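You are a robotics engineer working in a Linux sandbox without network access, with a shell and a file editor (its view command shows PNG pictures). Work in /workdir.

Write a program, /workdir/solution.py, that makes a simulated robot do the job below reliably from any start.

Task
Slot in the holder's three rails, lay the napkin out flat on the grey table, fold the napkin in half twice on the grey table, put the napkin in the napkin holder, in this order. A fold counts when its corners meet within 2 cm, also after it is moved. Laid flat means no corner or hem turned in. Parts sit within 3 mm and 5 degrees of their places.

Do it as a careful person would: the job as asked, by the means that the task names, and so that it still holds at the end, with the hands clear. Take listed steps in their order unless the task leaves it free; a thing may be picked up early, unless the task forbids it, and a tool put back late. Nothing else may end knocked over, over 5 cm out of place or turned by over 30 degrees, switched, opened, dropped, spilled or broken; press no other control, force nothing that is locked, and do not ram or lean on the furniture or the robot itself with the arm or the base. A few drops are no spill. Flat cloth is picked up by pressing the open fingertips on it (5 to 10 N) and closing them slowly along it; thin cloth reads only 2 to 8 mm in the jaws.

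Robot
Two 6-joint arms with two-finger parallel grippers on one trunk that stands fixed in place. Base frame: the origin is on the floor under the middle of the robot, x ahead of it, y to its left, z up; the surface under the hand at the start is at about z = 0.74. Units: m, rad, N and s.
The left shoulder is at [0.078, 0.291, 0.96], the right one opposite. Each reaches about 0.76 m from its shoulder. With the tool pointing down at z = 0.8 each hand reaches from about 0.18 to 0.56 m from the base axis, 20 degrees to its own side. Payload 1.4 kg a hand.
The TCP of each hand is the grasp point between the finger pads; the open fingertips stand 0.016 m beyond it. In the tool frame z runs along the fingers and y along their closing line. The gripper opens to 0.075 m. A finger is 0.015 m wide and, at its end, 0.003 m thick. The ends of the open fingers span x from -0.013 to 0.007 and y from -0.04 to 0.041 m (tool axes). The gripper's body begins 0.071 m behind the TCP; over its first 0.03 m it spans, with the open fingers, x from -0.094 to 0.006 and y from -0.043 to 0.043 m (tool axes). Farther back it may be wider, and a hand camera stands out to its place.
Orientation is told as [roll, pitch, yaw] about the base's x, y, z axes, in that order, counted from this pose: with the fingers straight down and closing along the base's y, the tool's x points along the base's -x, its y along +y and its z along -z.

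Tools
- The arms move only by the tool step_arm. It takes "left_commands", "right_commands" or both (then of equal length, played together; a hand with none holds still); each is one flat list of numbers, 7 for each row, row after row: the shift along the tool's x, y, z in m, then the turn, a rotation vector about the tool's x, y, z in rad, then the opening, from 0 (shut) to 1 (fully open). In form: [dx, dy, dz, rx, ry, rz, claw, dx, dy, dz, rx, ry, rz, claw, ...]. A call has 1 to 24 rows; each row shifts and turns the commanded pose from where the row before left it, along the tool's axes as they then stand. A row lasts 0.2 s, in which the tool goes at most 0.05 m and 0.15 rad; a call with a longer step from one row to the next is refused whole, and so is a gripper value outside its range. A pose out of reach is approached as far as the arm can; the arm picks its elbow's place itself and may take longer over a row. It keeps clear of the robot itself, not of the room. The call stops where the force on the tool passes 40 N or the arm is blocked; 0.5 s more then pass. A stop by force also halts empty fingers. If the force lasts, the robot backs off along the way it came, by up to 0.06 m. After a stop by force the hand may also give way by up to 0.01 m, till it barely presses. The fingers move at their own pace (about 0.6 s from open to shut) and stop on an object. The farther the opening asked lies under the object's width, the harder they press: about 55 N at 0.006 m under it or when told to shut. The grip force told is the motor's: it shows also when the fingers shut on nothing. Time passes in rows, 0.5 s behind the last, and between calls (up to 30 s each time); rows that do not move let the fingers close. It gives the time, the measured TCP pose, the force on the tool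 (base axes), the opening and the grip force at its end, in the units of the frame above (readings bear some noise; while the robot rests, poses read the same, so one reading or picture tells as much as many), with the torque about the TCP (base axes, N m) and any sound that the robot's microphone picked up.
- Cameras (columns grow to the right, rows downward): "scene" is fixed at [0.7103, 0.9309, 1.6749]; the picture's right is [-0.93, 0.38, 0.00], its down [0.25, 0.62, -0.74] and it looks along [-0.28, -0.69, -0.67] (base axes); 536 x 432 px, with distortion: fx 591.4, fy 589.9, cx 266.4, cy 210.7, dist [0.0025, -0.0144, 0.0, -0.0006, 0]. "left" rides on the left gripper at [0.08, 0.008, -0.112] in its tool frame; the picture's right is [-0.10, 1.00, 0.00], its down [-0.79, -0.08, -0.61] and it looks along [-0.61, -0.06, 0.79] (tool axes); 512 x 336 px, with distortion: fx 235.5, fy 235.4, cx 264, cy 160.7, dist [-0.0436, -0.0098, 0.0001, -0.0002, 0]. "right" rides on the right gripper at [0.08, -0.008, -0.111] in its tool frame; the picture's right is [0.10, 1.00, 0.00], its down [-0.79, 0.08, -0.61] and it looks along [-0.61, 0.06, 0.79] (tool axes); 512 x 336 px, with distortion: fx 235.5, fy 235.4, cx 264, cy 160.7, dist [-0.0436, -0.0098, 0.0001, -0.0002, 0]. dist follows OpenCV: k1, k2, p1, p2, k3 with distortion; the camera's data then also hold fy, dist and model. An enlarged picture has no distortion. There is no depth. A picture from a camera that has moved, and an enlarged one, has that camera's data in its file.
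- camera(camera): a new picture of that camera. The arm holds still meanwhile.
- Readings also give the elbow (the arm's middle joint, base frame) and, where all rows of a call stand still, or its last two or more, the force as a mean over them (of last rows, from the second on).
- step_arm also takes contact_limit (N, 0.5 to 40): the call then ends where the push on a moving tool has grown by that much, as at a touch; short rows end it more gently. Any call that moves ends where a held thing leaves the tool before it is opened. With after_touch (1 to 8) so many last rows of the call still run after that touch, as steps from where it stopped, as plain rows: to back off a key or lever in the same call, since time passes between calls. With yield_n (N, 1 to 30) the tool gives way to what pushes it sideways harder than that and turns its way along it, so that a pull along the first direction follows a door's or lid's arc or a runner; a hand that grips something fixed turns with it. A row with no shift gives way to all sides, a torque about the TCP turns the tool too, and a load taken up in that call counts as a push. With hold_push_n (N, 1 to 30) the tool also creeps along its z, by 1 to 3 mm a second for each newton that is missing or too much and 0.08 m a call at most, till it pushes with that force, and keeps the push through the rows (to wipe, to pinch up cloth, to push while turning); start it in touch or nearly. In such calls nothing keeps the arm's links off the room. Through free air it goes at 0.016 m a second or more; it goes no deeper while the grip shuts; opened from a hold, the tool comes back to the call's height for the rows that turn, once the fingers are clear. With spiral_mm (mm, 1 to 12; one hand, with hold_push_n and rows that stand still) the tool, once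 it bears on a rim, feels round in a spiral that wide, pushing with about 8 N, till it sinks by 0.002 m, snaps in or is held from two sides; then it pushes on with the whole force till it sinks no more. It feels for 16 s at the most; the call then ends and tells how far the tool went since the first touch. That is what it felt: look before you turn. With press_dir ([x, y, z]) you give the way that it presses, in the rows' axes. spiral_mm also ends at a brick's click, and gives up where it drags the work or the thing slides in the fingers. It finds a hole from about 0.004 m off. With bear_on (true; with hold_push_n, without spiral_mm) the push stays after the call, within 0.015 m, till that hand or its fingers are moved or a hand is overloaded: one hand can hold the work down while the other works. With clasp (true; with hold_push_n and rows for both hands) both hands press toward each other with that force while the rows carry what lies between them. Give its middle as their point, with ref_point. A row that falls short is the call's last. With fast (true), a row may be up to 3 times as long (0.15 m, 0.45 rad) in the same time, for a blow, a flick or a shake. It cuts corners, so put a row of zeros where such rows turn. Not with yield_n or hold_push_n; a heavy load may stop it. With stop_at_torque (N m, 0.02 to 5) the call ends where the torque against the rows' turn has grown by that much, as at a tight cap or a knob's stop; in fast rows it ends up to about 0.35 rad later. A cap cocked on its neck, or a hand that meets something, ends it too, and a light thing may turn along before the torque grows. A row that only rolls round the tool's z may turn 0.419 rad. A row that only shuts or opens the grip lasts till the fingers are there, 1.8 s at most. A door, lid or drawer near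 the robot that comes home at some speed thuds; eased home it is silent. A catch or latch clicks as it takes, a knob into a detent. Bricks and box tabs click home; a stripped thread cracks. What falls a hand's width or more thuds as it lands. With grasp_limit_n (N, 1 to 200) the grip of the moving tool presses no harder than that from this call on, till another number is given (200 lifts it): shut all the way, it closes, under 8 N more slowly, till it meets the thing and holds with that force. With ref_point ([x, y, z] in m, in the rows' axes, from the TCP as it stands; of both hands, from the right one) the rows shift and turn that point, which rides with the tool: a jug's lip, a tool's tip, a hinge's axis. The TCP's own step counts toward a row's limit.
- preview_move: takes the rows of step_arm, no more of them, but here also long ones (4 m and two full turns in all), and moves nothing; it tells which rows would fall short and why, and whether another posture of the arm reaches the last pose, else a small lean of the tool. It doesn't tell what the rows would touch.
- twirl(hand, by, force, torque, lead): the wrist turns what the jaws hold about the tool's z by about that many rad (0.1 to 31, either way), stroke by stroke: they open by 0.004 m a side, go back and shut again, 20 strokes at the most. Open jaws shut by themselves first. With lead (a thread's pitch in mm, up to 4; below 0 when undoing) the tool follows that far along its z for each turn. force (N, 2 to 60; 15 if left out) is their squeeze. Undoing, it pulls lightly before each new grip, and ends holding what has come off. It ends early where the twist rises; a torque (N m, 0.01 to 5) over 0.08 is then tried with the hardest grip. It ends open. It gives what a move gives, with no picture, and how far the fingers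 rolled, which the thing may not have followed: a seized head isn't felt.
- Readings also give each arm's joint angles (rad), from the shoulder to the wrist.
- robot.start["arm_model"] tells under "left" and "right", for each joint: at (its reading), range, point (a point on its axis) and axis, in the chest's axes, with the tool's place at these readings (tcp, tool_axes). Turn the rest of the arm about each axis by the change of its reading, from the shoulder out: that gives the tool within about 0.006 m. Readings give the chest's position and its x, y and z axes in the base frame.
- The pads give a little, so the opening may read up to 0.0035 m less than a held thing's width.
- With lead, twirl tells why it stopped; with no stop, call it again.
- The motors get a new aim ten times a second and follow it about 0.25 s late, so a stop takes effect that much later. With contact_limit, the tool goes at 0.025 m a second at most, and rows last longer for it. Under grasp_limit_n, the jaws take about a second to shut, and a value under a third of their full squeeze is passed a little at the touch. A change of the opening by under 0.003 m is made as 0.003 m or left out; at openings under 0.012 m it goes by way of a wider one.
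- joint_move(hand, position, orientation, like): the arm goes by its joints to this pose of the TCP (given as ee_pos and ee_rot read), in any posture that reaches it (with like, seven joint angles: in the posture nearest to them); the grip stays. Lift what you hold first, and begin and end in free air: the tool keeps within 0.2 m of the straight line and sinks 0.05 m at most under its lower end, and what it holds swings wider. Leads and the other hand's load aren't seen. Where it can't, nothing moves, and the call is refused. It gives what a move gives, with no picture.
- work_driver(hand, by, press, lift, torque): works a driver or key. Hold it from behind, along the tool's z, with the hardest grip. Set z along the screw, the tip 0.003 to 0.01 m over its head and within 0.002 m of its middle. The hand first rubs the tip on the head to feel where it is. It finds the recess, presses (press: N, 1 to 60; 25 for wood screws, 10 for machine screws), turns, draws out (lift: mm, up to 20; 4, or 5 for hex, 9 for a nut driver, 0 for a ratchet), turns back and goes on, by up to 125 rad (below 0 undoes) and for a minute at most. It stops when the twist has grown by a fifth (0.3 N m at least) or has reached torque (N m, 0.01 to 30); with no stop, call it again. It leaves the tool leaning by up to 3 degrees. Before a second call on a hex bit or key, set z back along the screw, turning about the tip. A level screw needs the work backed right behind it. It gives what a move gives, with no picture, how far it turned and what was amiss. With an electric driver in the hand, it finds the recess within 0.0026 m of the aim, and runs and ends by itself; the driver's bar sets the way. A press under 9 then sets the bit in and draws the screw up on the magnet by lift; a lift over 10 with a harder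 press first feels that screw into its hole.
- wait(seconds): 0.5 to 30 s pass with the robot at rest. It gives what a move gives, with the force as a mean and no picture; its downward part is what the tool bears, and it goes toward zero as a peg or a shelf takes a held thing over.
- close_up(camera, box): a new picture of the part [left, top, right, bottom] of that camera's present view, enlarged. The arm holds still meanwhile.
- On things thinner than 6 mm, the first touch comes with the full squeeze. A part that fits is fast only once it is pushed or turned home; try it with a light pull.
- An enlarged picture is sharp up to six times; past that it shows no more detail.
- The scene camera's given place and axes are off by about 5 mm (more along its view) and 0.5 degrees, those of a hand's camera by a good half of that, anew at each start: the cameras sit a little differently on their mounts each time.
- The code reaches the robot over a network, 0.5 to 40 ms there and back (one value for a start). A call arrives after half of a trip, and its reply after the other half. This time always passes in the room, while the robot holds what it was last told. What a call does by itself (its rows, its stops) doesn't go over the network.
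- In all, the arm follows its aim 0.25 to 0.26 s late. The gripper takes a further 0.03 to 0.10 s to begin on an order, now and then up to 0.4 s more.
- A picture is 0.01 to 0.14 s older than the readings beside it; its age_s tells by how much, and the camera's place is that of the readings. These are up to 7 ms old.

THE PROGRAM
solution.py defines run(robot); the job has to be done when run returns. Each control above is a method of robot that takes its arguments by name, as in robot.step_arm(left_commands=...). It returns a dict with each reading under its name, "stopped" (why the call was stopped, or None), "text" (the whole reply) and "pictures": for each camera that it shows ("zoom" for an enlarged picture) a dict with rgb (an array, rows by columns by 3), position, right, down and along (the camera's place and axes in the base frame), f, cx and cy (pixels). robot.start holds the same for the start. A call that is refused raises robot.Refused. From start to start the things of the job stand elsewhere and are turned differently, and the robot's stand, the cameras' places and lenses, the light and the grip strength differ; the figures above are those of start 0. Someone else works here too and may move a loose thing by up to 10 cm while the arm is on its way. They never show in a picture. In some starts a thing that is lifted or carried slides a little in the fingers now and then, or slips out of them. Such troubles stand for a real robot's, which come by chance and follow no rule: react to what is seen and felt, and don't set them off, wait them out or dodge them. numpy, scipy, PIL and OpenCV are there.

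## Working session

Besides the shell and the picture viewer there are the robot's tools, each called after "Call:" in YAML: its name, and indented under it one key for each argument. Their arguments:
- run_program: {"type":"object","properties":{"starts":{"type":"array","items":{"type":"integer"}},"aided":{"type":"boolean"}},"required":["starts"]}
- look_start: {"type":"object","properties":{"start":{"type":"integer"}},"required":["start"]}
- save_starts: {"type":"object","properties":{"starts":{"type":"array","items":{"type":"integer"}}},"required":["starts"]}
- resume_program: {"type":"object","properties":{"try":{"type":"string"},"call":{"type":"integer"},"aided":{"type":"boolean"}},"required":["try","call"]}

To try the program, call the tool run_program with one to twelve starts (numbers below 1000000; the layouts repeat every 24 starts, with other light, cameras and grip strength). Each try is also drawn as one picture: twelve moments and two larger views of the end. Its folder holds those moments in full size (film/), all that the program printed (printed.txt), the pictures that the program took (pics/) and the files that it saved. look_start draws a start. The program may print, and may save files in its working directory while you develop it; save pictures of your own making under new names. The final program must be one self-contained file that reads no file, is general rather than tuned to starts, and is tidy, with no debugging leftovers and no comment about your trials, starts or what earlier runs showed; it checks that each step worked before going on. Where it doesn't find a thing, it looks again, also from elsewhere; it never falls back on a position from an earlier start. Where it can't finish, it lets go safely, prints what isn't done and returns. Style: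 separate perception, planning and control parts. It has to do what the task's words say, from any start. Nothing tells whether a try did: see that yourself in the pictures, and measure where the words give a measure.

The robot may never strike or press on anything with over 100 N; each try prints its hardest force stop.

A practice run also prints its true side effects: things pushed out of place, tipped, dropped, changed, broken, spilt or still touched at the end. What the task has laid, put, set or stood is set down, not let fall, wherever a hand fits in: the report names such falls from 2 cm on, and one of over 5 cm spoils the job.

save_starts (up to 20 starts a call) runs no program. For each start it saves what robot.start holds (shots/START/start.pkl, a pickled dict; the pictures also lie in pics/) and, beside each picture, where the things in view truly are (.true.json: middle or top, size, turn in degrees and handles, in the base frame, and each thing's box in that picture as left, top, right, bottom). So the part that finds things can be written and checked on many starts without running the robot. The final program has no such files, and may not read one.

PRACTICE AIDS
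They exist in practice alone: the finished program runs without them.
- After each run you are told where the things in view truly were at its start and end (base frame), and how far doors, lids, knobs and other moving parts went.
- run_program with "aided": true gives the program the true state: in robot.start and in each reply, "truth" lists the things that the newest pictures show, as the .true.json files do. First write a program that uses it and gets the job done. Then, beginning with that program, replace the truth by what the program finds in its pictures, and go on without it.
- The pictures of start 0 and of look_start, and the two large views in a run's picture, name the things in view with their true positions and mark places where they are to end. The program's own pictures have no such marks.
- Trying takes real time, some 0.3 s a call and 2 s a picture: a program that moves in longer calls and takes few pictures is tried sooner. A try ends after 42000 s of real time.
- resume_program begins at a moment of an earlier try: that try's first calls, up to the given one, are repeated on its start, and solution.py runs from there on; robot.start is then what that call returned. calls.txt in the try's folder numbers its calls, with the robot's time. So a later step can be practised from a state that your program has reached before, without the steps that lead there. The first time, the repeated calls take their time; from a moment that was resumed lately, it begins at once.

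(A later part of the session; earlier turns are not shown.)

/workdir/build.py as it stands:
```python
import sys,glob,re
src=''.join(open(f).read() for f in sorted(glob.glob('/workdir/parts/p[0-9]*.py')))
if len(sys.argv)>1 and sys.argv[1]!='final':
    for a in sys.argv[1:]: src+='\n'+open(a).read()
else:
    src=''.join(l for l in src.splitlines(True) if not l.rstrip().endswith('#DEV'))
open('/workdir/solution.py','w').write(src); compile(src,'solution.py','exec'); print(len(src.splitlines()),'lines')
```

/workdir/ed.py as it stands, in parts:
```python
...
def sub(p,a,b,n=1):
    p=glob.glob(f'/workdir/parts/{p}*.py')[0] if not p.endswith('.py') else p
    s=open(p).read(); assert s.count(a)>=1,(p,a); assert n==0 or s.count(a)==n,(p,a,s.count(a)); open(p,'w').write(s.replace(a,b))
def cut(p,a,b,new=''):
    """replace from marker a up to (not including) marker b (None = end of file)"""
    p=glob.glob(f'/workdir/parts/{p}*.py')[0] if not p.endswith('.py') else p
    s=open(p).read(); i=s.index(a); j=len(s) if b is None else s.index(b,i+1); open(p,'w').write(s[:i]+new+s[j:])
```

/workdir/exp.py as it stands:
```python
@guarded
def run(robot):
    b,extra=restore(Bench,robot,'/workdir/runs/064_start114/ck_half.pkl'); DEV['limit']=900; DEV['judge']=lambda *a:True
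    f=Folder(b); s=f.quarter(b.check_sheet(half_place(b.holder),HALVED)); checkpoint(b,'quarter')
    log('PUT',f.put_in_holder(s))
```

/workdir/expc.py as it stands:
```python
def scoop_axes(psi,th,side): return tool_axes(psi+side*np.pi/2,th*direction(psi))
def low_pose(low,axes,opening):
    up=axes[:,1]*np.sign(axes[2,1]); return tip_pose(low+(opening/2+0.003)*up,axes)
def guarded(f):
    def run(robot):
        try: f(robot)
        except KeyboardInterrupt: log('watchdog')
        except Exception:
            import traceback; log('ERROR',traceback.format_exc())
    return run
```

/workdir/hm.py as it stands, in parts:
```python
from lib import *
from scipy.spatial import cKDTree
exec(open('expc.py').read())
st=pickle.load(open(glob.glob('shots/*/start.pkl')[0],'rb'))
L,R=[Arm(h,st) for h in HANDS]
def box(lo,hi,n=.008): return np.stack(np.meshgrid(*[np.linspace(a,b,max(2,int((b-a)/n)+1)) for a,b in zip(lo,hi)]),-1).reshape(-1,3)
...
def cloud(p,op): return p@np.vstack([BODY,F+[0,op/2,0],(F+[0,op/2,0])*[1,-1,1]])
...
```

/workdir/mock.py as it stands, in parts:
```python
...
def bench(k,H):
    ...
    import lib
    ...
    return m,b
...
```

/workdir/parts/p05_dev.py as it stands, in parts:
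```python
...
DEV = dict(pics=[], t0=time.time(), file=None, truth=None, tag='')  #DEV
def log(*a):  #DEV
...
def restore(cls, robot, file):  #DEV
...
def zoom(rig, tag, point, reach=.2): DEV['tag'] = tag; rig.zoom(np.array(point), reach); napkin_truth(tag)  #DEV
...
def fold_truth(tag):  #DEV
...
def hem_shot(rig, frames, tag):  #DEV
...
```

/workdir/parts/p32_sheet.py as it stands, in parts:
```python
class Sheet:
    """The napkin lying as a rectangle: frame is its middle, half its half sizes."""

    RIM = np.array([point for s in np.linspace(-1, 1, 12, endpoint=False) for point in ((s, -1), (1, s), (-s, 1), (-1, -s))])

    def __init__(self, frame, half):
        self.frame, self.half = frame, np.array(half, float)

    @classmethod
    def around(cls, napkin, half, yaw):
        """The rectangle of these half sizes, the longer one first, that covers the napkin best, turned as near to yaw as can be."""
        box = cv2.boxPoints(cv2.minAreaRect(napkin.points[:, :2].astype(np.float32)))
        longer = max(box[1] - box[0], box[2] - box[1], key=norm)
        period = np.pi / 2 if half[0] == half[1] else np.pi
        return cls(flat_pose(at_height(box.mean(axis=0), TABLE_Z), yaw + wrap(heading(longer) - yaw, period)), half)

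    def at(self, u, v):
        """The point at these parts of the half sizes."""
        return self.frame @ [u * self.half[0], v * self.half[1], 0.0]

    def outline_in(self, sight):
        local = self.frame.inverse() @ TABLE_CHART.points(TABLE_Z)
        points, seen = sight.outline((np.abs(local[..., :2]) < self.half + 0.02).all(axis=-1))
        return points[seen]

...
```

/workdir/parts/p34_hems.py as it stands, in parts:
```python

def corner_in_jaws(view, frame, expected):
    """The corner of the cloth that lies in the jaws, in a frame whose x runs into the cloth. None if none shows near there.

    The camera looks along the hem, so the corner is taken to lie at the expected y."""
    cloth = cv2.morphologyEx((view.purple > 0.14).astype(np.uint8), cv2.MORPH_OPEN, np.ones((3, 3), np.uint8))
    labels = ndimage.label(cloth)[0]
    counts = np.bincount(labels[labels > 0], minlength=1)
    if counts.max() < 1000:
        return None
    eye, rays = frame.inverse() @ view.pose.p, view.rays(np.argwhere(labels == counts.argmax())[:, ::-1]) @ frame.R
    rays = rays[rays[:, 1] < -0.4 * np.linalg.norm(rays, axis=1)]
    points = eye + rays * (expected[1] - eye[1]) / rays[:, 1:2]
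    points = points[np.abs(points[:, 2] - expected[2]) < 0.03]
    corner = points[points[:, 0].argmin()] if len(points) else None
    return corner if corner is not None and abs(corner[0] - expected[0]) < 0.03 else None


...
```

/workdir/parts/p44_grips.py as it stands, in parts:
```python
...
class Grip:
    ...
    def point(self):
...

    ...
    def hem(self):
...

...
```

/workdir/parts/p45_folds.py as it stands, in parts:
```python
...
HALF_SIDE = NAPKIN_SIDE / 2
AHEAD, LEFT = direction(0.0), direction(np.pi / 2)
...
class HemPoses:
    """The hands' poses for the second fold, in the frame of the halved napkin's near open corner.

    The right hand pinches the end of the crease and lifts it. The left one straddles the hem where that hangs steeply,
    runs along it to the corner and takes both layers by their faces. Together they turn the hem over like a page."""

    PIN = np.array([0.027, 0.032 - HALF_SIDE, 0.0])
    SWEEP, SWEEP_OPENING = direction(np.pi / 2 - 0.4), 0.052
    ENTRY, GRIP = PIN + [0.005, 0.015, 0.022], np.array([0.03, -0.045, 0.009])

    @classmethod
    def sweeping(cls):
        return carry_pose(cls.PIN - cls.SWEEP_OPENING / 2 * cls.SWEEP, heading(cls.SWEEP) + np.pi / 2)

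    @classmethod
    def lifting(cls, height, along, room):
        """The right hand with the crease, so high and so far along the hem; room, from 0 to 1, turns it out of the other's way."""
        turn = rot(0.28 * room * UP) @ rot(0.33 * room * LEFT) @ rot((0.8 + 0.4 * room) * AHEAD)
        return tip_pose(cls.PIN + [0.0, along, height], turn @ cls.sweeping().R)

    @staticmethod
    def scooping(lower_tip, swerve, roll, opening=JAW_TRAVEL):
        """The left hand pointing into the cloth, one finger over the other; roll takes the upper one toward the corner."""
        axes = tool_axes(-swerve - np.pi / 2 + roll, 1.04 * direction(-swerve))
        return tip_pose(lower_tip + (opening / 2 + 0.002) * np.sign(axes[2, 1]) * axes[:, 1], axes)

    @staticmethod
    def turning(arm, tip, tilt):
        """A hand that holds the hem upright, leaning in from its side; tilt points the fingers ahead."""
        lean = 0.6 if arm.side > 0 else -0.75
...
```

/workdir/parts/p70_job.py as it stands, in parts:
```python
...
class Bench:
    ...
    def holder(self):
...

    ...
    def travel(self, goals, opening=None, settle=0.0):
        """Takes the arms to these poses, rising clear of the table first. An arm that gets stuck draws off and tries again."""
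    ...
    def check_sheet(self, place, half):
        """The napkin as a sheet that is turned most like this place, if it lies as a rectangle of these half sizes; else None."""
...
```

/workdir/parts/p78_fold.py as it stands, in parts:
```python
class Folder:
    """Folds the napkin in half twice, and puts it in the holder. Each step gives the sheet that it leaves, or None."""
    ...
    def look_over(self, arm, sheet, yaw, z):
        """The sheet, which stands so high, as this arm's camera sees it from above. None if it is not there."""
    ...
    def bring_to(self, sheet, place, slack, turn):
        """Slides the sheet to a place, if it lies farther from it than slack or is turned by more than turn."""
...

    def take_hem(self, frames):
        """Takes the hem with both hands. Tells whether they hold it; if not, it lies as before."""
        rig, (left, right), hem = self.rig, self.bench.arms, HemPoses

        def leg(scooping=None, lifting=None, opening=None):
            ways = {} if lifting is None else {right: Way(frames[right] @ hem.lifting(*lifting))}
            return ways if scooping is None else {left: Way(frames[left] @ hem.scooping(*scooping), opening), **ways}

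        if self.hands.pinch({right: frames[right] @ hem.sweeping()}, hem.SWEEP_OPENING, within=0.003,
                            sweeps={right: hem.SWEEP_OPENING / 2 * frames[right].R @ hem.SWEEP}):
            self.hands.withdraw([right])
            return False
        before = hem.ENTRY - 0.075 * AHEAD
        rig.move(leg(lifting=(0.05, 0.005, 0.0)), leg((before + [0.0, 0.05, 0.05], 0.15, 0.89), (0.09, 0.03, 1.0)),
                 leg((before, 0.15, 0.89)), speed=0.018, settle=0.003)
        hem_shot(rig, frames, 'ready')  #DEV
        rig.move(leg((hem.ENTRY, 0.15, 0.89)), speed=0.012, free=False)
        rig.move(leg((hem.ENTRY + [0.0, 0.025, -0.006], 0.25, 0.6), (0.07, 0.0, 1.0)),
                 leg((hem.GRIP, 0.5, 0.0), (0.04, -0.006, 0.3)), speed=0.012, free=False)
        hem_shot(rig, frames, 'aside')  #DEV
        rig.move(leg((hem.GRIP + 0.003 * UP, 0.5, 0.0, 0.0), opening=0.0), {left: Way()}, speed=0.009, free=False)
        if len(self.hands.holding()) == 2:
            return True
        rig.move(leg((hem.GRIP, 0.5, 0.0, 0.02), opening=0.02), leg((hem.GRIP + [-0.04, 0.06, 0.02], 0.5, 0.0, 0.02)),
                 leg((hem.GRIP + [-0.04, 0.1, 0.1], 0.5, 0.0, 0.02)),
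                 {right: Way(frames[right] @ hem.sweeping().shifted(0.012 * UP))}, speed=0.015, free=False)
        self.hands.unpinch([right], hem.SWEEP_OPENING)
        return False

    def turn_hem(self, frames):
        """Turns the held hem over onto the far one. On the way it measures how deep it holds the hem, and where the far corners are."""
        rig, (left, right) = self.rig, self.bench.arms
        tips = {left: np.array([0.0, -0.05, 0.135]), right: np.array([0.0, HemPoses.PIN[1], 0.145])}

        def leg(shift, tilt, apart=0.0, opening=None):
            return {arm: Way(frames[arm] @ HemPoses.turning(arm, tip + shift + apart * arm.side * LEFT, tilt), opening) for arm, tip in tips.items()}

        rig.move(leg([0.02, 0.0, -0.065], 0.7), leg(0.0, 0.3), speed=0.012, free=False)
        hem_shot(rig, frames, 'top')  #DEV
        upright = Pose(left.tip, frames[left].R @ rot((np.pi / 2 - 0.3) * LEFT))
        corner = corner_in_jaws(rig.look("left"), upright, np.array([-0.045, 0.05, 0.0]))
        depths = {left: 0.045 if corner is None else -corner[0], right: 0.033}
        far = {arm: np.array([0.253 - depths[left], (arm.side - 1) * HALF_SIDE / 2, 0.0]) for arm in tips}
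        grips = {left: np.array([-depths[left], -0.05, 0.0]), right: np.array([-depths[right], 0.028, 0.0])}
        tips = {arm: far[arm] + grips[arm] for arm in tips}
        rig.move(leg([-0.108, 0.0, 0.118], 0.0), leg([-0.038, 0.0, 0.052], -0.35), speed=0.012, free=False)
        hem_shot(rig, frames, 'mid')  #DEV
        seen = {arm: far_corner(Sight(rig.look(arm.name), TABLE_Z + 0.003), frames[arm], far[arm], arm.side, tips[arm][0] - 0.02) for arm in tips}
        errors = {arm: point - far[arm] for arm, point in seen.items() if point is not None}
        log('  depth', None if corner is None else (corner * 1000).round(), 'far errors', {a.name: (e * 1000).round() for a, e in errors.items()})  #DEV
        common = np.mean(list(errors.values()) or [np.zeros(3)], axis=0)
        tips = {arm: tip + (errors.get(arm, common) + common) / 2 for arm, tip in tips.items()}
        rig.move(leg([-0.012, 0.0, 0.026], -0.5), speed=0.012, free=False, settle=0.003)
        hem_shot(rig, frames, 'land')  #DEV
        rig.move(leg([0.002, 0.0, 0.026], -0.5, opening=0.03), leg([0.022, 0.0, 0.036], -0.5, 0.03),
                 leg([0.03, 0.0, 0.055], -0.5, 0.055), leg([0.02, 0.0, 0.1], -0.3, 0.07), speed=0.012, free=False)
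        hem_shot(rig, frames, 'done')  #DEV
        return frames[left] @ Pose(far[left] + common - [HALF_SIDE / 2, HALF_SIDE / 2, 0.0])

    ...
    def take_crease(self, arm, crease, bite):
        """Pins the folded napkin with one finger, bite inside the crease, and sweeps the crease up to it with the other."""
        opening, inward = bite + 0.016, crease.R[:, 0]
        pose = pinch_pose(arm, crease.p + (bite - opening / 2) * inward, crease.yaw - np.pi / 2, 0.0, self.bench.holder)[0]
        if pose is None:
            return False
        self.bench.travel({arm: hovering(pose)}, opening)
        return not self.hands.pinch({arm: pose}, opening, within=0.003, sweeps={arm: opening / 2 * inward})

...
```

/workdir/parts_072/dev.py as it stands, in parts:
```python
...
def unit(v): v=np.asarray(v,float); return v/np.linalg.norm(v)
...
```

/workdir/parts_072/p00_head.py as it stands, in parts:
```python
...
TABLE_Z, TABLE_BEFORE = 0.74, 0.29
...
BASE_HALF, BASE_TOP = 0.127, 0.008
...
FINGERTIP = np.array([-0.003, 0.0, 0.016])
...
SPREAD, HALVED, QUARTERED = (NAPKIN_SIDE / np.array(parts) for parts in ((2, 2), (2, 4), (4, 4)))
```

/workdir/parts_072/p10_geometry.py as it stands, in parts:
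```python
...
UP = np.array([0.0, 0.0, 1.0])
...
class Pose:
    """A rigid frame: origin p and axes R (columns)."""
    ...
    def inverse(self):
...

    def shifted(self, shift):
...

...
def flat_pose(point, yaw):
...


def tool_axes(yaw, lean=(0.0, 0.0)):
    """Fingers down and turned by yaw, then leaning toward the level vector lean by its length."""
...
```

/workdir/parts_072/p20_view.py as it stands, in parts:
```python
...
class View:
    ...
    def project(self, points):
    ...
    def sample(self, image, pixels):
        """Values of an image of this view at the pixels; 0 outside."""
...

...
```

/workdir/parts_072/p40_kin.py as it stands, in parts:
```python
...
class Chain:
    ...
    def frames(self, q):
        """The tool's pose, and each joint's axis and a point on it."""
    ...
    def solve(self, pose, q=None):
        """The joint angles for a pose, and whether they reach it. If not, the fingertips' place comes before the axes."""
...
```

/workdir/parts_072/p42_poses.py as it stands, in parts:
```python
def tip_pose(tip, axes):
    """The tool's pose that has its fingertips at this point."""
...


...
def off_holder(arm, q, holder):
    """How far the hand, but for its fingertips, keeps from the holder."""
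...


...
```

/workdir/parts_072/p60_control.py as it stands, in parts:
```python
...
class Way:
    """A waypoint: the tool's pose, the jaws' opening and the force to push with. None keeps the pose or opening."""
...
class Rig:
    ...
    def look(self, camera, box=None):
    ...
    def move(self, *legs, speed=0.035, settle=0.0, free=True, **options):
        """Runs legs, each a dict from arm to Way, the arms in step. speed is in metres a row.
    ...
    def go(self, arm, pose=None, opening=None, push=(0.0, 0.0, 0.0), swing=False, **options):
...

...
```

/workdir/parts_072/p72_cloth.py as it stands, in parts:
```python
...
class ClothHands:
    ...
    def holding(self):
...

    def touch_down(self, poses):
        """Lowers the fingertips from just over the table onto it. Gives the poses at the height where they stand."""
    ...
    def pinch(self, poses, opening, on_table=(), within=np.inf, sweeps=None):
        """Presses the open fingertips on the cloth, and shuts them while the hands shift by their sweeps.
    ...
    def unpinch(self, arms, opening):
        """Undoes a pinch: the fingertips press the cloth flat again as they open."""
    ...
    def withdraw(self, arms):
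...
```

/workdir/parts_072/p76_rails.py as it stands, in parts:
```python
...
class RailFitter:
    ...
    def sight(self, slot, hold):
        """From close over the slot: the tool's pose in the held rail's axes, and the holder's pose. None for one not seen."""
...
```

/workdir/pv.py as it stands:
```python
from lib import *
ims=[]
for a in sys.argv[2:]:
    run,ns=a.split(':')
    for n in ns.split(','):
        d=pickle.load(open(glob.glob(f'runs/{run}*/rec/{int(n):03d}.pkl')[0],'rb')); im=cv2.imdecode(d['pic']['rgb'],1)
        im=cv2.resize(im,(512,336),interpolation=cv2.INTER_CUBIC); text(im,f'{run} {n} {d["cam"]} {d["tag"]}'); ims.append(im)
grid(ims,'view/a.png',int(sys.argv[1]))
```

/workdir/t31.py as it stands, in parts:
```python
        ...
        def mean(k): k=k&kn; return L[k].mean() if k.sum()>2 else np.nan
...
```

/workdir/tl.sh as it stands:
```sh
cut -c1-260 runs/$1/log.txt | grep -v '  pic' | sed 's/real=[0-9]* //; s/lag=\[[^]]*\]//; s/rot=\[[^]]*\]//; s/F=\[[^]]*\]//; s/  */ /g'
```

View /workdir/view/a.png

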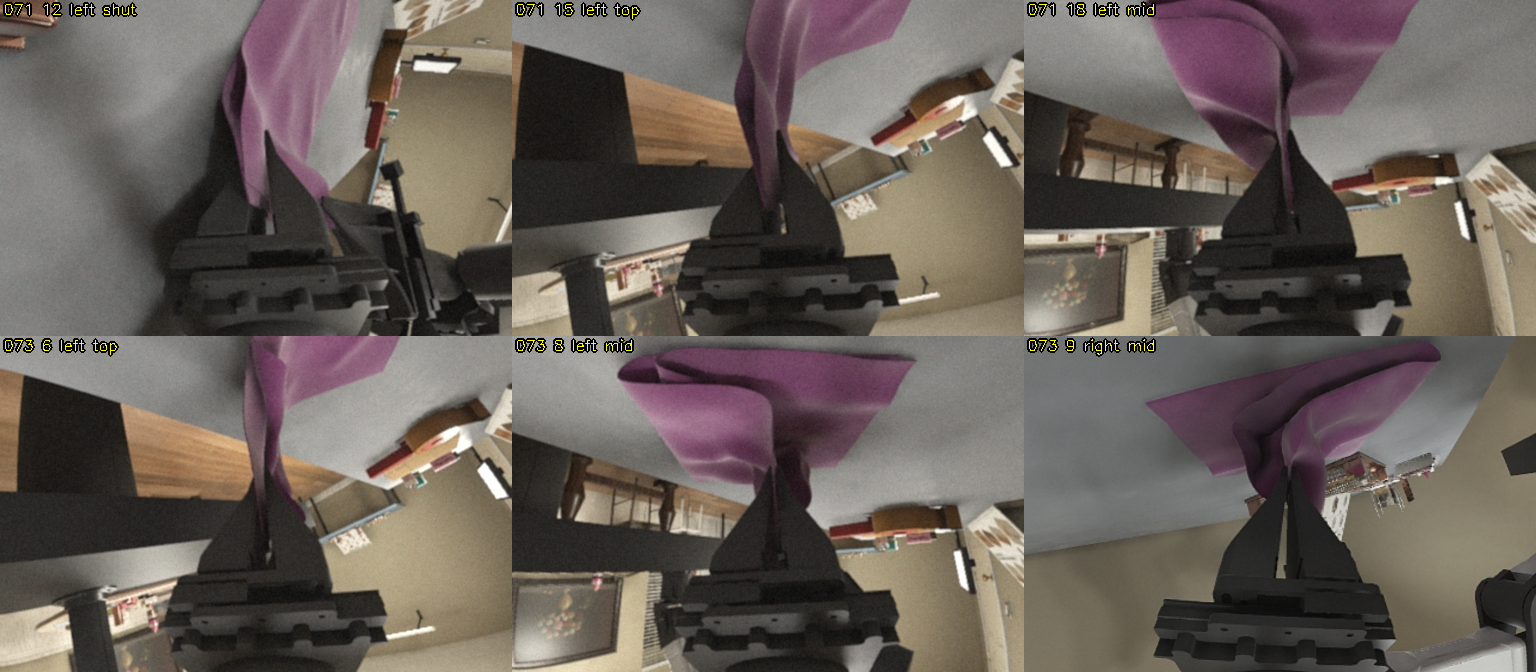

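```bash
cd /workdir && cat > e.py <<'E'
from ed import *
sub('p34','''def corner_in_jaws(''','''def cloth_across(view, point, across):
    """From where to where the cloth crosses the line through this point. None if it does not."""
    steps = np.arange(-70, 71) * 0.001
    cloth = steps[ndimage.binary_opening(view.sample(view.purple, view.project(point + steps[:, None] * across)) > 0.12, np.ones(2))]
    return cloth[[0, -1]] if len(cloth) else None


def corner_in_jaws(''')
sub('p45','0.032 - HALF_SIDE','0.026 - HALF_SIDE')
sub('p45','PIN + [0.005, 0.015, 0.022]','PIN + [0.003, 0.018, 0.022]')
sub('p45','''    @staticmethod
    def turning(''','''    @classmethod
    def straddling(cls, back, aside=0.0):
        """The left hand so far before the place where it has the hanging hem between its fingers, and shifted along its jaws."""
        pose = cls.scooping(cls.ENTRY, 0.15, 0.89)
        jaws = pose.R[:, 1]
        return pose.shifted(aside * jaws - back * unit(AHEAD - jaws[0] * jaws))

    @staticmethod
    def turning(''')
cut('p78','''    def take_hem(''','''    def turn_hem(''','''    def straddle(self, frame):
        """Takes the hanging hem between the left hand's open fingers, by sight. Tells whether all of it lies between them."""
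        rig, left = self.rig, self.rig.left
        rig.move({left: Way(frame @ HemPoses.straddling(0.09, 0.06))}, {left: Way(frame @ HemPoses.straddling(0.085))}, speed=0.025, settle=0.004)
        DEV['tag'] = 'ready'  #DEV
        middle = frame @ HemPoses.straddling(0.04)
        cloth = cloth_across(rig.look("left"), middle @ FINGERTIP, middle.R[:, 1])
        log('  hem across', cloth)  #DEV
        if cloth is None or np.ptp(cloth) > 0.05 or not -0.03 < cloth.mean() < 0.04:
            return False
        aside = np.clip(cloth.mean(), -0.018, 0.03)
        rig.move(*[{left: Way(frame @ HemPoses.straddling(back, aside))} for back in (0.08, 0.075, 0.0)], speed=0.012, free=False)
        DEV['tag'] = 'in'  #DEV
        cloth = cloth_across(rig.look("left"), left.tip + 0.01 * left.pose.R[:, 2], left.pose.R[:, 1])
        log('  hem across', cloth)  #DEV
        if cloth is not None and np.abs(cloth).max() < 0.042:
            return True
        rig.go(left, frame @ HemPoses.straddling(0.085, aside), speed=0.012, free=False)
        return False

    def take_hem(self, frames):
        """Takes the hem with both hands. Tells whether they hold it; if not, it lies as before."""
        rig, (left, right), hem = self.rig, self.bench.arms, HemPoses

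        def leg(scooping=None, lifting=None, opening=None):
            ways = {} if lifting is None else {right: Way(frames[right] @ hem.lifting(*lifting))}
            return ways if scooping is None else {left: Way(frames[left] @ hem.scooping(*scooping), opening), **ways}

        if self.hands.pinch({right: frames[right] @ hem.sweeping()}, hem.SWEEP_OPENING, within=0.003,
                            sweeps={right: hem.SWEEP_OPENING / 2 * frames[right].R @ hem.SWEEP}):
            self.hands.withdraw([right])
            return False
        rig.move(leg(lifting=(0.05, 0.005, 0.0)), leg(lifting=(0.09, 0.03, 1.0)), speed=0.018, settle=0.003)
        hem_shot(rig, frames, 'ready')  #DEV
        if self.straddle(frames[left]):
            rig.move(leg((hem.ENTRY + [0.0, 0.025, -0.006], 0.25, 0.6), (0.07, 0.0, 1.0)),
                     leg((hem.GRIP, 0.5, 0.0), (0.04, -0.006, 0.3)), speed=0.012, free=False)
            hem_shot(rig, frames, 'aside')  #DEV
            rig.move(leg((hem.GRIP + 0.003 * UP, 0.5, 0.0, 0.0), opening=0.0), {left: Way()}, speed=0.009, free=False)
            if len(self.hands.holding()) == 2:
                return True
            rig.move(leg((hem.GRIP, 0.5, 0.0, 0.02), opening=0.02), leg((hem.GRIP + [-0.04, 0.06, 0.02], 0.5, 0.0, 0.02)), speed=0.015, free=False)
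        rig.move(leg((hem.GRIP + [-0.05, 0.07, 0.1], 0.3, 0.5)), leg(lifting=(0.05, -0.01, 0.0)),
                 {right: Way(frames[right] @ hem.sweeping().shifted(0.012 * UP))}, speed=0.018, free=False)
        self.hands.unpinch([right], hem.SWEEP_OPENING)
        return False

''')
sub('p78','crease.yaw - np.pi / 2, 0.0, self.bench.holder','crease.yaw + np.pi / 2, 0.0, self.bench.holder')
E
python e.py && python build.py expc.py exp.py && cat ed.py
```

```text
2653 lines
import glob
def sub(p,a,b,n=1):
    p=glob.glob(f'/workdir/parts/{p}*.py')[0] if not p.endswith('.py') else p
    s=open(p).read(); assert s.count(a)>=1,(p,a); assert n==0 or s.count(a)==n,(p,a,s.count(a)); open(p,'w').write(s.replace(a,b))
def cut(p,a,b,new=''):
    """replace from marker a up to (not including) marker b (None = end of file)"""
    p=glob.glob(f'/workdir/parts/{p}*.py')[0] if not p.endswith('.py') else p
    s=open(p).read(); i=s.index(a); j=len(s) if b is None else s.index(b,i+1); open(p,'w').write(s[:i]+new+s[j:])
```

Call:
resume_program:
  try: "064_start114"
  call: 272
  aided: true

```text
start 114: the program ran to its end; ended at 497 s after 74 calls; force stops 0; side effects: none; picture: runs/074_start114/film.png
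truly, at the start (base frame, m): rhinestone rail middle [0.264, 0.147, 0.752], turned 85.0 degrees; rhinestone rail middle [0.327, 0.24, 0.752], turned 79.0 degrees; rhinestone rail middle [0.381, 0.214, 0.752], turned -87.0 degrees; napkin middle [0.458, -0.144, 0.755], its own corners [[0.508, -0.11, 0.741], [0.546, -0.179, 0.751], [0.445, -0.303, 0.741], [0.383, -0.041, 0.741]], 37% lying open; grey table top [0.595, -0.07, 0.74], turned -90.0 degrees; napkin holder top [0.54, 0.205, 0.748], turned -90.0 degrees; napkin holder middle [0.54, 0.205, 0.766], turned -90.0 degrees; little drawer middle [0.344, 0.455, 0.755], turned -90.0 degrees; little drawer middle [0.499, 0.415, 0.755], turned -90.0 degrees; little drawer middle [0.344, 0.58, 0.755], turned -90.0 degrees; chest top middle [0.505, 0.558, 0.755], turned -90.0 degrees
truly, at the end (base frame, m): rhinestone rail middle [0.539, 0.091, 0.76], turned -180.0 degrees; rhinestone rail middle [0.538, 0.321, 0.76], turned -180.0 degrees; rhinestone rail middle [0.654, 0.206, 0.76], turned -90.0 degrees; napkin middle [0.551, 0.212, 0.751], its own corners [[0.641, 0.14, 0.75], [0.629, 0.142, 0.749], [0.629, 0.138, 0.75], [0.639, 0.135, 0.751]], 26% lying open; grey table top [0.595, -0.07, 0.74], turned -90.0 degrees; napkin holder top [0.54, 0.206, 0.748], turned -90.0 degrees; little drawer middle [0.344, 0.455, 0.755], turned -90.0 degrees; little drawer middle [0.344, 0.58, 0.755], turned -90.0 degrees; little drawer middle [0.499, 0.415, 0.755], turned -90.0 degrees; red tape gun middle [0.449, -0.576, 0.769], turned 10.0 degrees; chest top middle [0.505, 0.558, 0.755], turned -90.0 degrees; napkin holder middle [0.54, 0.206, 0.766], turned -90.0 degrees; brown carton left bottom flap middle [0.358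, -0.765, 0.748], turned to 0.0 degrees (shut 90.0, open 0.0); chest base middle [0.495, 0.73, 0.812], turned -90.0 degrees; brown carton left wall middle [0.445, -0.765, 0.748], turned to 2.0 degrees (shut 90.0, open 0.0); brown carton front bottom flap middle [0.354, -0.79, 0.742], turned to 0.0 degrees (shut 90.0, open 0.0)
truly, parts that move: brown carton left bottom flap turns from 90 (shut) to 0 (open) degrees: 0 at the start, 0 to 0 on the way, 0 at the end; brown carton left wall turns from 90 (shut) to 0 (open) degrees: 2 at the start, 2 to 2 on the way, 2 at the end; brown carton front bottom flap turns from 90 (shut) to 0 (open) degrees: 0 at the start, 0 to 0 on the way, 0 at the end
```

```bash
cd /workdir && sh tl.sh 074_start114 | grep -v '^ t=' | cut -c1-200 | head -90; python sv.py '074*' scene,left z-,ready,in 4 0.8
```

```text
 cal chi 0.0 err [0. 0. 0.]
 cal chi 0.0 err [0. 0. 0.]
NAPKIN check2 open 0.52 top 0.758 [[360, 20, 741], [642, -161, 741], [653, -172, 742], [384, 23, 741]] sides [ 24. 335. 16. 332.]
GAPS2 xy gaps [ 16. 24. 317. 332. 335. 350.]
SHEET [ 465. -133.] -0.62 [341. 165.] rim [13. 5. 5. 5. 4.] unseen 0 place [ 463. -141.] -0.6
 corner left (-1, 1) 131 [-8.7 -8. 0. ] 0.066
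 corner right (-1, -1) 94 [ 0.8 -1.5 0. ] 0.034
 slips {'right': np.float64(-0.2)}
 pressed right [-0.6 -0.4 -0.3] tilt 0.4
 widths {'right': 0.002} 0.052
NAPKIN z-ready open 0.46 top 0.846 [[354, 34, 745], [628, -160, 741], [639, -171, 742], [370, 30, 741]] sides [ 17. 336. 16. 336.]
HEM ready 0.0739 0.002 [[-14, -3, 5], [322, -1, 1], [337, -3, 2], [1, 3, 1], [8, 73, 136], [37, -103, 91]]
 hem across [-0.003 0.022]
 hem across [-0.035 0.01 ]
NAPKIN z-aside open 0.49 top 0.798 [[372, 31, 767], [628, -159, 741], [636, -169, 742], [379, 26, 760]] sides [ 11. 320. 13. 323.]
HEM aside 0.0739 0.002 [[3, 5, 27], [321, 0, 1], [334, -4, 2], [11, 5, 20], [50, -56, 44], [35, -139, 43]]
NAPKIN z-top open 0.37 top 0.909 [[356, 36, 903], [539, -113, 741], [548, -123, 742], [360, 33, 891]] sides [ 13. 286. 13. 286.]
HEM top 0.002 0.002 [[-13, 0, 163], [222, -15, 1], [235, -17, 2], [-8, 0, 151], [4, -50, 135], [10, -130, 151]]
NAPKIN z-mid open 0.27 top 0.816 [[491, -61, 809], [540, -113, 741], [548, -123, 742], [492, -61, 796]] sides [13. 99. 13. 99.]
HEM mid 0.002 0.002 [[153, 0, 69], [223, -14, 1], [235, -17, 2], [154, 0, 56], [162, -51, 42], [166, -131, 51]]
 depth [-27. 50. 10.] far errors {'left': array([ 18., -15., 0.]), 'right': array([ -3., -25., 0.])}
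NAPKIN z-land open 0.25 top 0.802 [[501, -90, 789], [540, -114, 741], [549, -124, 741], [502, -91, 775]] sides [14. 66. 13. 67.]
HEM land 0.002 0.002 [[178, -18, 49], [224, -15, 1], [237, -18, 1], [179, -18, 35], [202, -68, 28], [193, -152, 26]]
NAPKIN z-done open 0.27 top 0.761 [[560, -136, 744], [540, -114, 741], [549, -123, 743], [563, -141, 741]] sides [ 7. 30. 13. 23.]
HEM done 0.03 0.0304 [[253, -21, 4], [224, -15, 1], [236, -17, 3], [258, -23, 1], [229, 3, 91], [226, -223, 101]]
NAPKIN check4 open 0.27 top 0.761 [[560, -136, 744], [540, -114, 741], [549, -123, 743], [563, -141, 741]] sides [ 7. 30. 13. 23.]
GAPS4 xy gaps [ 6. 13. 17. 23. 30. 35.]
SHEET [ 441. -142.] -0.68 [181. 166.] rim [8. 7. 6. 6. 6.] unseen 0 place [ 430. -142.] -0.62
CHECKPOINT quarter call 310
 holder left score 0.27 agree 115 2
 cal chi 1.2 err [ -1.4 5.5 -2.1 -15.6 -3.8 0. ]
SLIDE ('right', array([ 0.441, -0.142, 0.74 ]), array([ 0.536, -0.06 , 0.74 ]), -0.87)
 pressed right [-0.1 1.6 -0.8] tilt 0.3
NAPKIN check4 open 0.27 top 0.759 [[604, -151, 741], [608, -120, 741], [607, -133, 743], [602, -156, 741]] sides [ 5. 31. 13. 24.]
GAPS4 xy gaps [ 5. 13. 18. 24. 31. 36.]
SHEET [519. -66.] -1.51 [179. 165.] rim [9. 8. 8. 7. 7.] unseen 0 place [536. -60.] -1.55
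 over left 380 [2.6 2. 0. ] -0.009 [171. 164.]
 slips {'left': np.float64(-3.6)}
 slips {'left': np.float64(0.8)}
 pressed left [-2.5 -1.7 -2.5] tilt -0.7
 widths {'left': 0.0026} 0.052
NAPKIN z-taken open 0.22 top 0.8 [[610, -146, 742], [611, -120, 741], [610, -132, 742], [609, -149, 741]] sides [ 3. 26. 12. 17.]
NAPKIN z-lifted open 0.18 top 0.851 [[634, -32, 741], [633, -2, 741], [631, -15, 742], [630, -33, 741]] sides [ 4. 30. 13. 18.]
 widths [0.0026]
NAPKIN z-laid open 0.23 top 0.811 [[641, 141, 750], [629, 142, 749], [629, 138, 750], [639, 136, 751]] sides [ 5. 12. 4. 10.]
 widths [0.0026]
NAPKIN check4 open 0.26 top 0.768 [[641, 140, 750], [629, 142, 749], [629, 138, 750], [639, 135, 751]] sides [ 5. 12. 4. 10.]
GAPS4 xy gaps [ 4. 5. 10. 12. 12. 12.]
SHEET [546. 215.] -1.51 [187. 167.] rim [13. 13. 9. 8. 8.] unseen 0 place [541. 207.] -1.55
PUT <<run_path>.Sheet object at 0x7fee5b2a9310>
16
```

View /workdir/view/a.png

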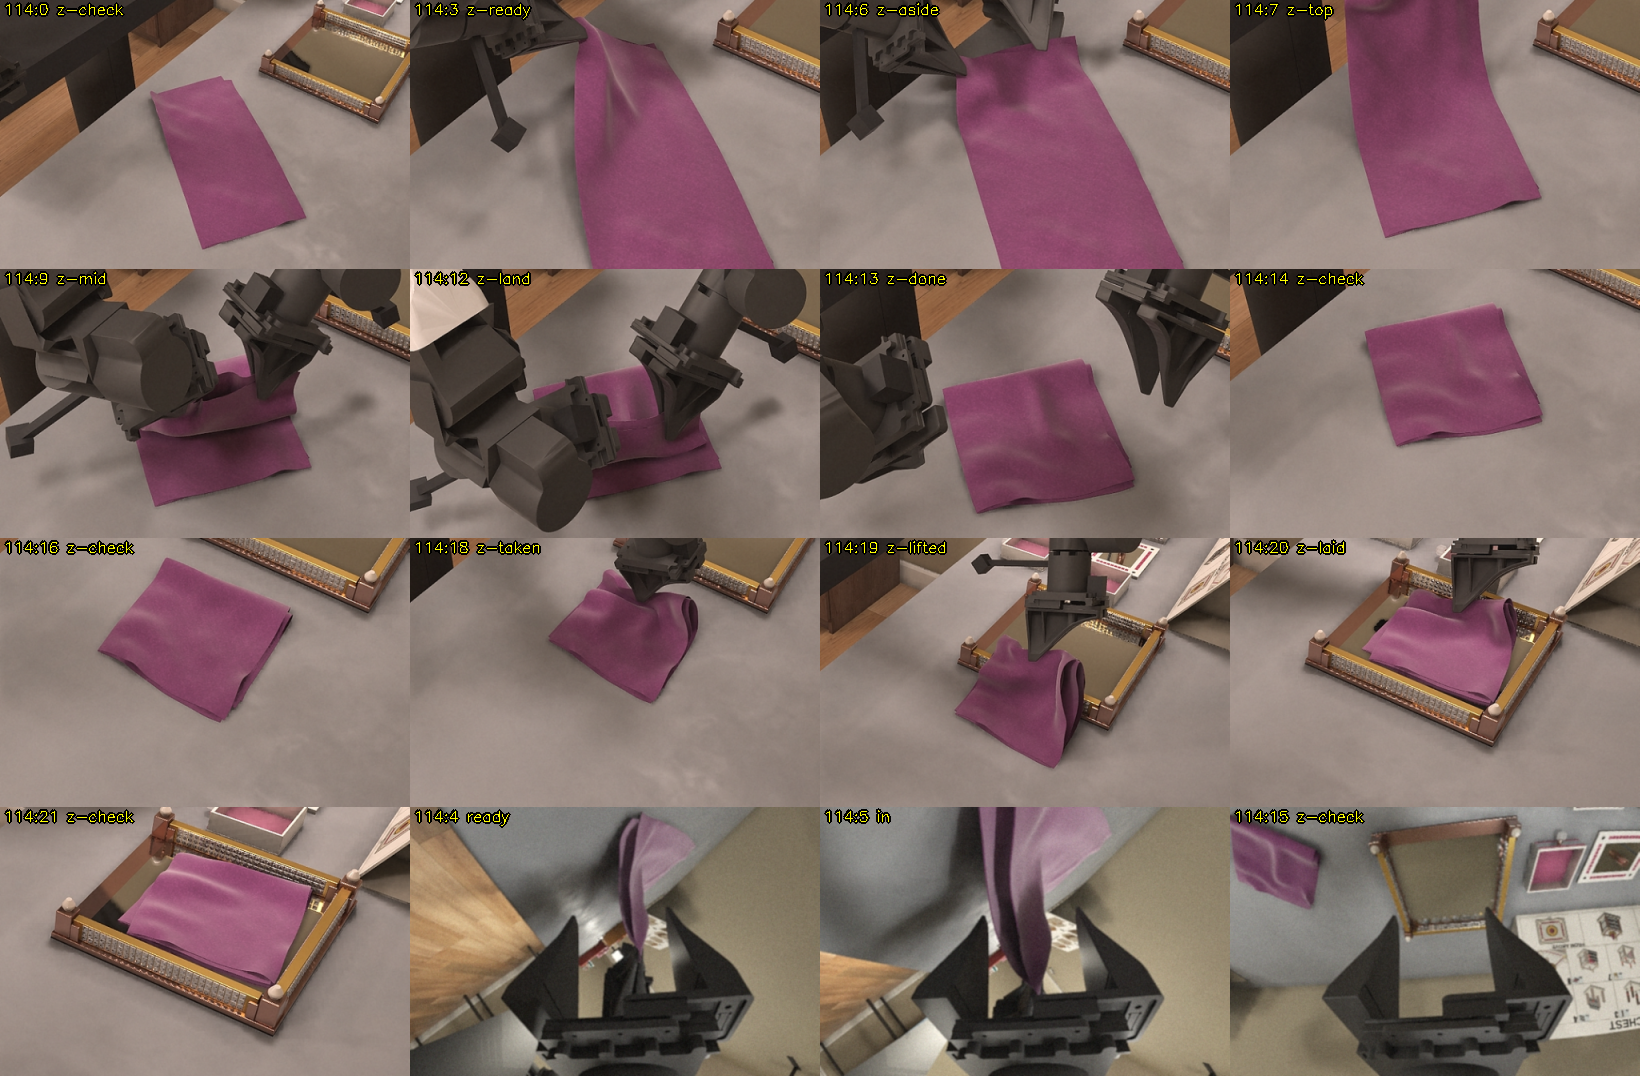

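```bash
cd /workdir
cat > exp.py <<'E'
@guarded
def run(robot):
    b,extra=restore(Bench,robot,'/workdir/runs/074_start114/ck_quarter.pkl'); DEV['limit']=900; DEV['judge']=lambda *a:True
    f=Folder(b); rig=b.rig; L,R=b.arms; s=b.check_sheet(flat_pose([.441,-.142,TABLE_Z],-.68),QUARTERED)
    s=f.bring_to(s,flat_pose([b.holder.p[0]-.005,b.holder.p[1]-.35,TABLE_Z],-1.5),.03,.15)
    seen=f.look_over(L,s,-.7,TABLE_Z+.008); c=flat_pose(seen.at(-1,0),seen.frame.yaw); log('crease',c.p,c.yaw)
    P=lambda x,z,o=.04:c@HemPoses.scooping(np.array([x,0,z]),0,0,o)
    def snap(tag): zoom(rig,'z-'+tag,c@[.03,0,0],.1); DEV['tag']=tag; rig.look('left'); fold_truth(tag); log('low tip',(c.inverse()@(L.tip-(L.width/2+.002)*np.sign(L.pose.R[2,1])*L.pose.R[:,1])*1000).round(1))
    b.travel({L:P(-.025,.07)},.04)
    rig.go(L,P(-.02,.012),speed=.025,settle=.002)
    st=f.hands.touch_down({L:P(-.02,0.001)})[L]; z0=(st.p-P(-.02,0).p)[2]; log('z0',z0)
    rig.move({L:Way(P(-.012,z0+.002))},{L:Way(P(0,z0+.002))},speed=.006,free=False); snap('nose')
    rig.move({L:Way(P(.012,z0+.003))},{L:Way(P(.035,z0+.008))},speed=.006,free=False); snap('under')
    rig.move({L:Way(P(.04,z0+.018))},{L:Way(P(.04,z0+.022,0),0.)},{L:Way()},speed=.009,free=False); snap('shut')
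    inside=b.holder@flat_pose([0,0,BASE_TOP],-np.pi/2)
    T=lambda x,z,t:inside@tip_pose([x,0,z],tool_axes(-np.pi/2,t*AHEAD))
    rig.move({L:Way(T(.2,.068,.7))},{L:Way(T(.11,.068,.6))},speed=.015); zoom(rig,'z-tow',inside@[.1,0,0]); fold_truth('tow')
    rig.move({L:Way(T(.05,.062,.6))},{L:Way(T(-.04,.03,.6))},{L:Way(T(-.055,.016,.5))},speed=.015,settle=.003); zoom(rig,'z-laid',inside.p); fold_truth('laid')
    rig.move({L:Way(T(-.058,.02,.3),.03)},{L:Way(T(-.07,.03,.1),.04)},{L:Way(T(-.07,.08,.1))},speed=.012,free=False)
    b.check_sheet(inside,QUARTERED)
E
python build.py expc.py exp.py; cat > t52.py <<'E'
from hm import *
for H in ((.54,.205),(.54,.155),(.49,.105),(.44,.155),(.54,.305)):
    h=flat_pose([*H,TABLE_Z],0); c=flat_pose([H[0]-.005,H[1]-.35,TABLE_Z],-1.5)@Pose([-.085,0,0]); o=[]
    for x,z in ((-.025,.07),(-.02,0),(.04,.01)):
        p=c@HemPoses.scooping(np.array([x,0,z]),0,0,.04); q,ok=L.chain.solve(p); o.append((ok,round(off_holder(L,q,h),3),round(cloud(p,.04)[:,2].min()-TABLE_Z,4)))
    i=h@flat_pose([0,0,BASE_TOP],-np.pi/2)
    for x,z,t in ((.2,.068,.7),(-.04,.03,.6),(-.055,.016,.5)):
        p=i@tip_pose([x,0,z],tool_axes(-np.pi/2,t*AHEAD)); q,ok=L.chain.solve(p); o.append((ok,round(off_holder(L,q,h),3)))
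    print(H,str(o).replace('np.float64',''))
E
python t52.py
```

```text
2668 lines
(0.54, 0.205) [(False, 0.05, (0.0691)), (False, 0.006, (-0.0009)), (False, 0.05, (0.0091)), (False, 0.054), (False, -0.005), (False, -0.014)]
(0.54, 0.155) [(False, 0.051, (0.0691)), (False, 0.007, (-0.0009)), (False, 0.052, (0.0091)), (False, 0.055), (False, 0.009), (False, 0.005)]
(0.49, 0.105) [(False, 0.052, (0.0691)), (False, 0.007, (-0.0009)), (False, 0.054, (0.0091)), (False, 0.057), (False, 0.014), (False, 0.007)]
(0.44, 0.155) [(False, 0.052, (0.0691)), (False, 0.007, (-0.0009)), (False, 0.054, (0.0091)), (False, 0.057), (False, 0.017), (False, 0.008)]
(0.54, 0.305) [(False, 0.041, (0.0691)), (False, -0.008, (-0.0009)), (False, 0.036, (0.0091)), (False, 0.05), (False, 0.002), (False, -0.007)]
```

```bash
cd /workdir && sed -i 's/,0,0,o)/,0,np.pi,o)/; s/tool_axes(-np.pi\/2,t/tool_axes(np.pi\/2,t/' exp.py && sed -i 's/,0,0,.04)/,0,np.pi,.04)/; s/tool_axes(-np.pi\/2,t/tool_axes(np.pi\/2,t/' t52.py && python t52.py && python build.py expc.py exp.py
```

```text
(0.54, 0.205) [(True, 0.058, (0.0691)), (True, 0.002, (-0.0009)), (True, 0.051, (0.0091)), (False, 0.059), (True, 0.018), (True, 0.008)]
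(0.54, 0.155) [(True, 0.058, (0.0691)), (True, 0.002, (-0.0009)), (False, 0.05, (0.0091)), (False, 0.058), (True, 0.018), (True, 0.008)]
(0.49, 0.105) [(True, 0.058, (0.0691)), (True, 0.002, (-0.0009)), (True, 0.051, (0.0091)), (True, 0.059), (True, 0.018), (True, 0.008)]
(0.44, 0.155) [(True, 0.058, (0.0691)), (True, 0.002, (-0.0009)), (True, 0.051, (0.0091)), (True, 0.059), (True, 0.018), (True, 0.008)]
(0.54, 0.305) [(True, 0.058, (0.0691)), (True, 0.002, (-0.0009)), (True, 0.051, (0.0091)), (True, 0.059), (False, 0.02), (False, 0.009)]
2668 lines
```

```bash
cd /workdir && sed -i 's/tip_pose(\[x,0,z\],tool/tip_pose([x,-.012,z],tool/; s/T(.2,.068,.7)/T(.2,.068,.85)/; s/T(.11,.068,.6)/T(.11,.068,.7)/' exp.py && python build.py expc.py exp.py
```

```text
2668 lines
```

Call:
resume_program:
  try: "074_start114"
  call: 310
  aided: true

```text
start 114: the program ran to its end; ended at 490 s after 35 calls; force stops 0; side effects: none; picture: runs/075_start114/film.png
truly, at the start (base frame, m): rhinestone rail middle [0.264, 0.147, 0.752], turned 85.0 degrees; rhinestone rail middle [0.327, 0.24, 0.752], turned 79.0 degrees; rhinestone rail middle [0.381, 0.214, 0.752], turned -87.0 degrees; napkin middle [0.458, -0.144, 0.755], its own corners [[0.508, -0.11, 0.741], [0.546, -0.179, 0.751], [0.445, -0.303, 0.741], [0.383, -0.041, 0.741]], 37% lying open; grey table top [0.595, -0.07, 0.74], turned -90.0 degrees; napkin holder top [0.54, 0.205, 0.748], turned -90.0 degrees; napkin holder middle [0.54, 0.205, 0.766], turned -90.0 degrees; little drawer middle [0.344, 0.455, 0.755], turned -90.0 degrees; little drawer middle [0.499, 0.415, 0.755], turned -90.0 degrees; little drawer middle [0.344, 0.58, 0.755], turned -90.0 degrees; chest top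 middle [0.505, 0.558, 0.755], turned -90.0 degrees
truly, at the end (base frame, m): rhinestone rail middle [0.539, 0.091, 0.76], turned -180.0 degrees; rhinestone rail middle [0.538, 0.321, 0.76], turned -180.0 degrees; rhinestone rail middle [0.654, 0.206, 0.76], turned -90.0 degrees; napkin middle [0.515, -0.155, 0.744], its own corners [[0.603, -0.233, 0.741], [0.605, -0.201, 0.741], [0.605, -0.214, 0.743], [0.601, -0.237, 0.741]], 26% lying open; grey table top [0.595, -0.07, 0.74], turned -90.0 degrees; napkin holder top [0.54, 0.206, 0.748], turned -90.0 degrees; little drawer middle [0.344, 0.455, 0.755], turned -90.0 degrees; little drawer middle [0.344, 0.58, 0.755], turned -90.0 degrees; little drawer middle [0.499, 0.415, 0.755], turned -90.0 degrees; red tape gun middle [0.449, -0.576, 0.769], turned 10.0 degrees; chest top middle [0.505, 0.558, 0.755], turned -90.0 degrees; napkin holder middle [0.54, 0.206, 0.766], turned -90.0 degrees; brown carton left bottom flap middle [0.358, -0.765, 0.748], turned to 0.0 degrees (shut 90.0, open 0.0); chest base middle [0.495, 0.73, 0.812], turned -90.0 degrees; brown carton left wall middle [0.445, -0.765, 0.748], turned to 2.0 degrees (shut 90.0, open 0.0); brown carton front bottom flap middle [0.354, -0.79, 0.742], turned to 0.0 degrees (shut 90.0, open 0.0)
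truly, parts that move: brown carton left bottom flap turns from 90 (shut) to 0 (open) degrees: 0 at the start, 0 to 0 on the way, 0 at the end; brown carton left wall turns from 90 (shut) to 0 (open) degrees: 2 at the start, 2 to 2 on the way, 2 at the end; brown carton front bottom flap turns from 90 (shut) to 0 (open) degrees: 0 at the start, 0 to 0 on the way, 0 at the end
```

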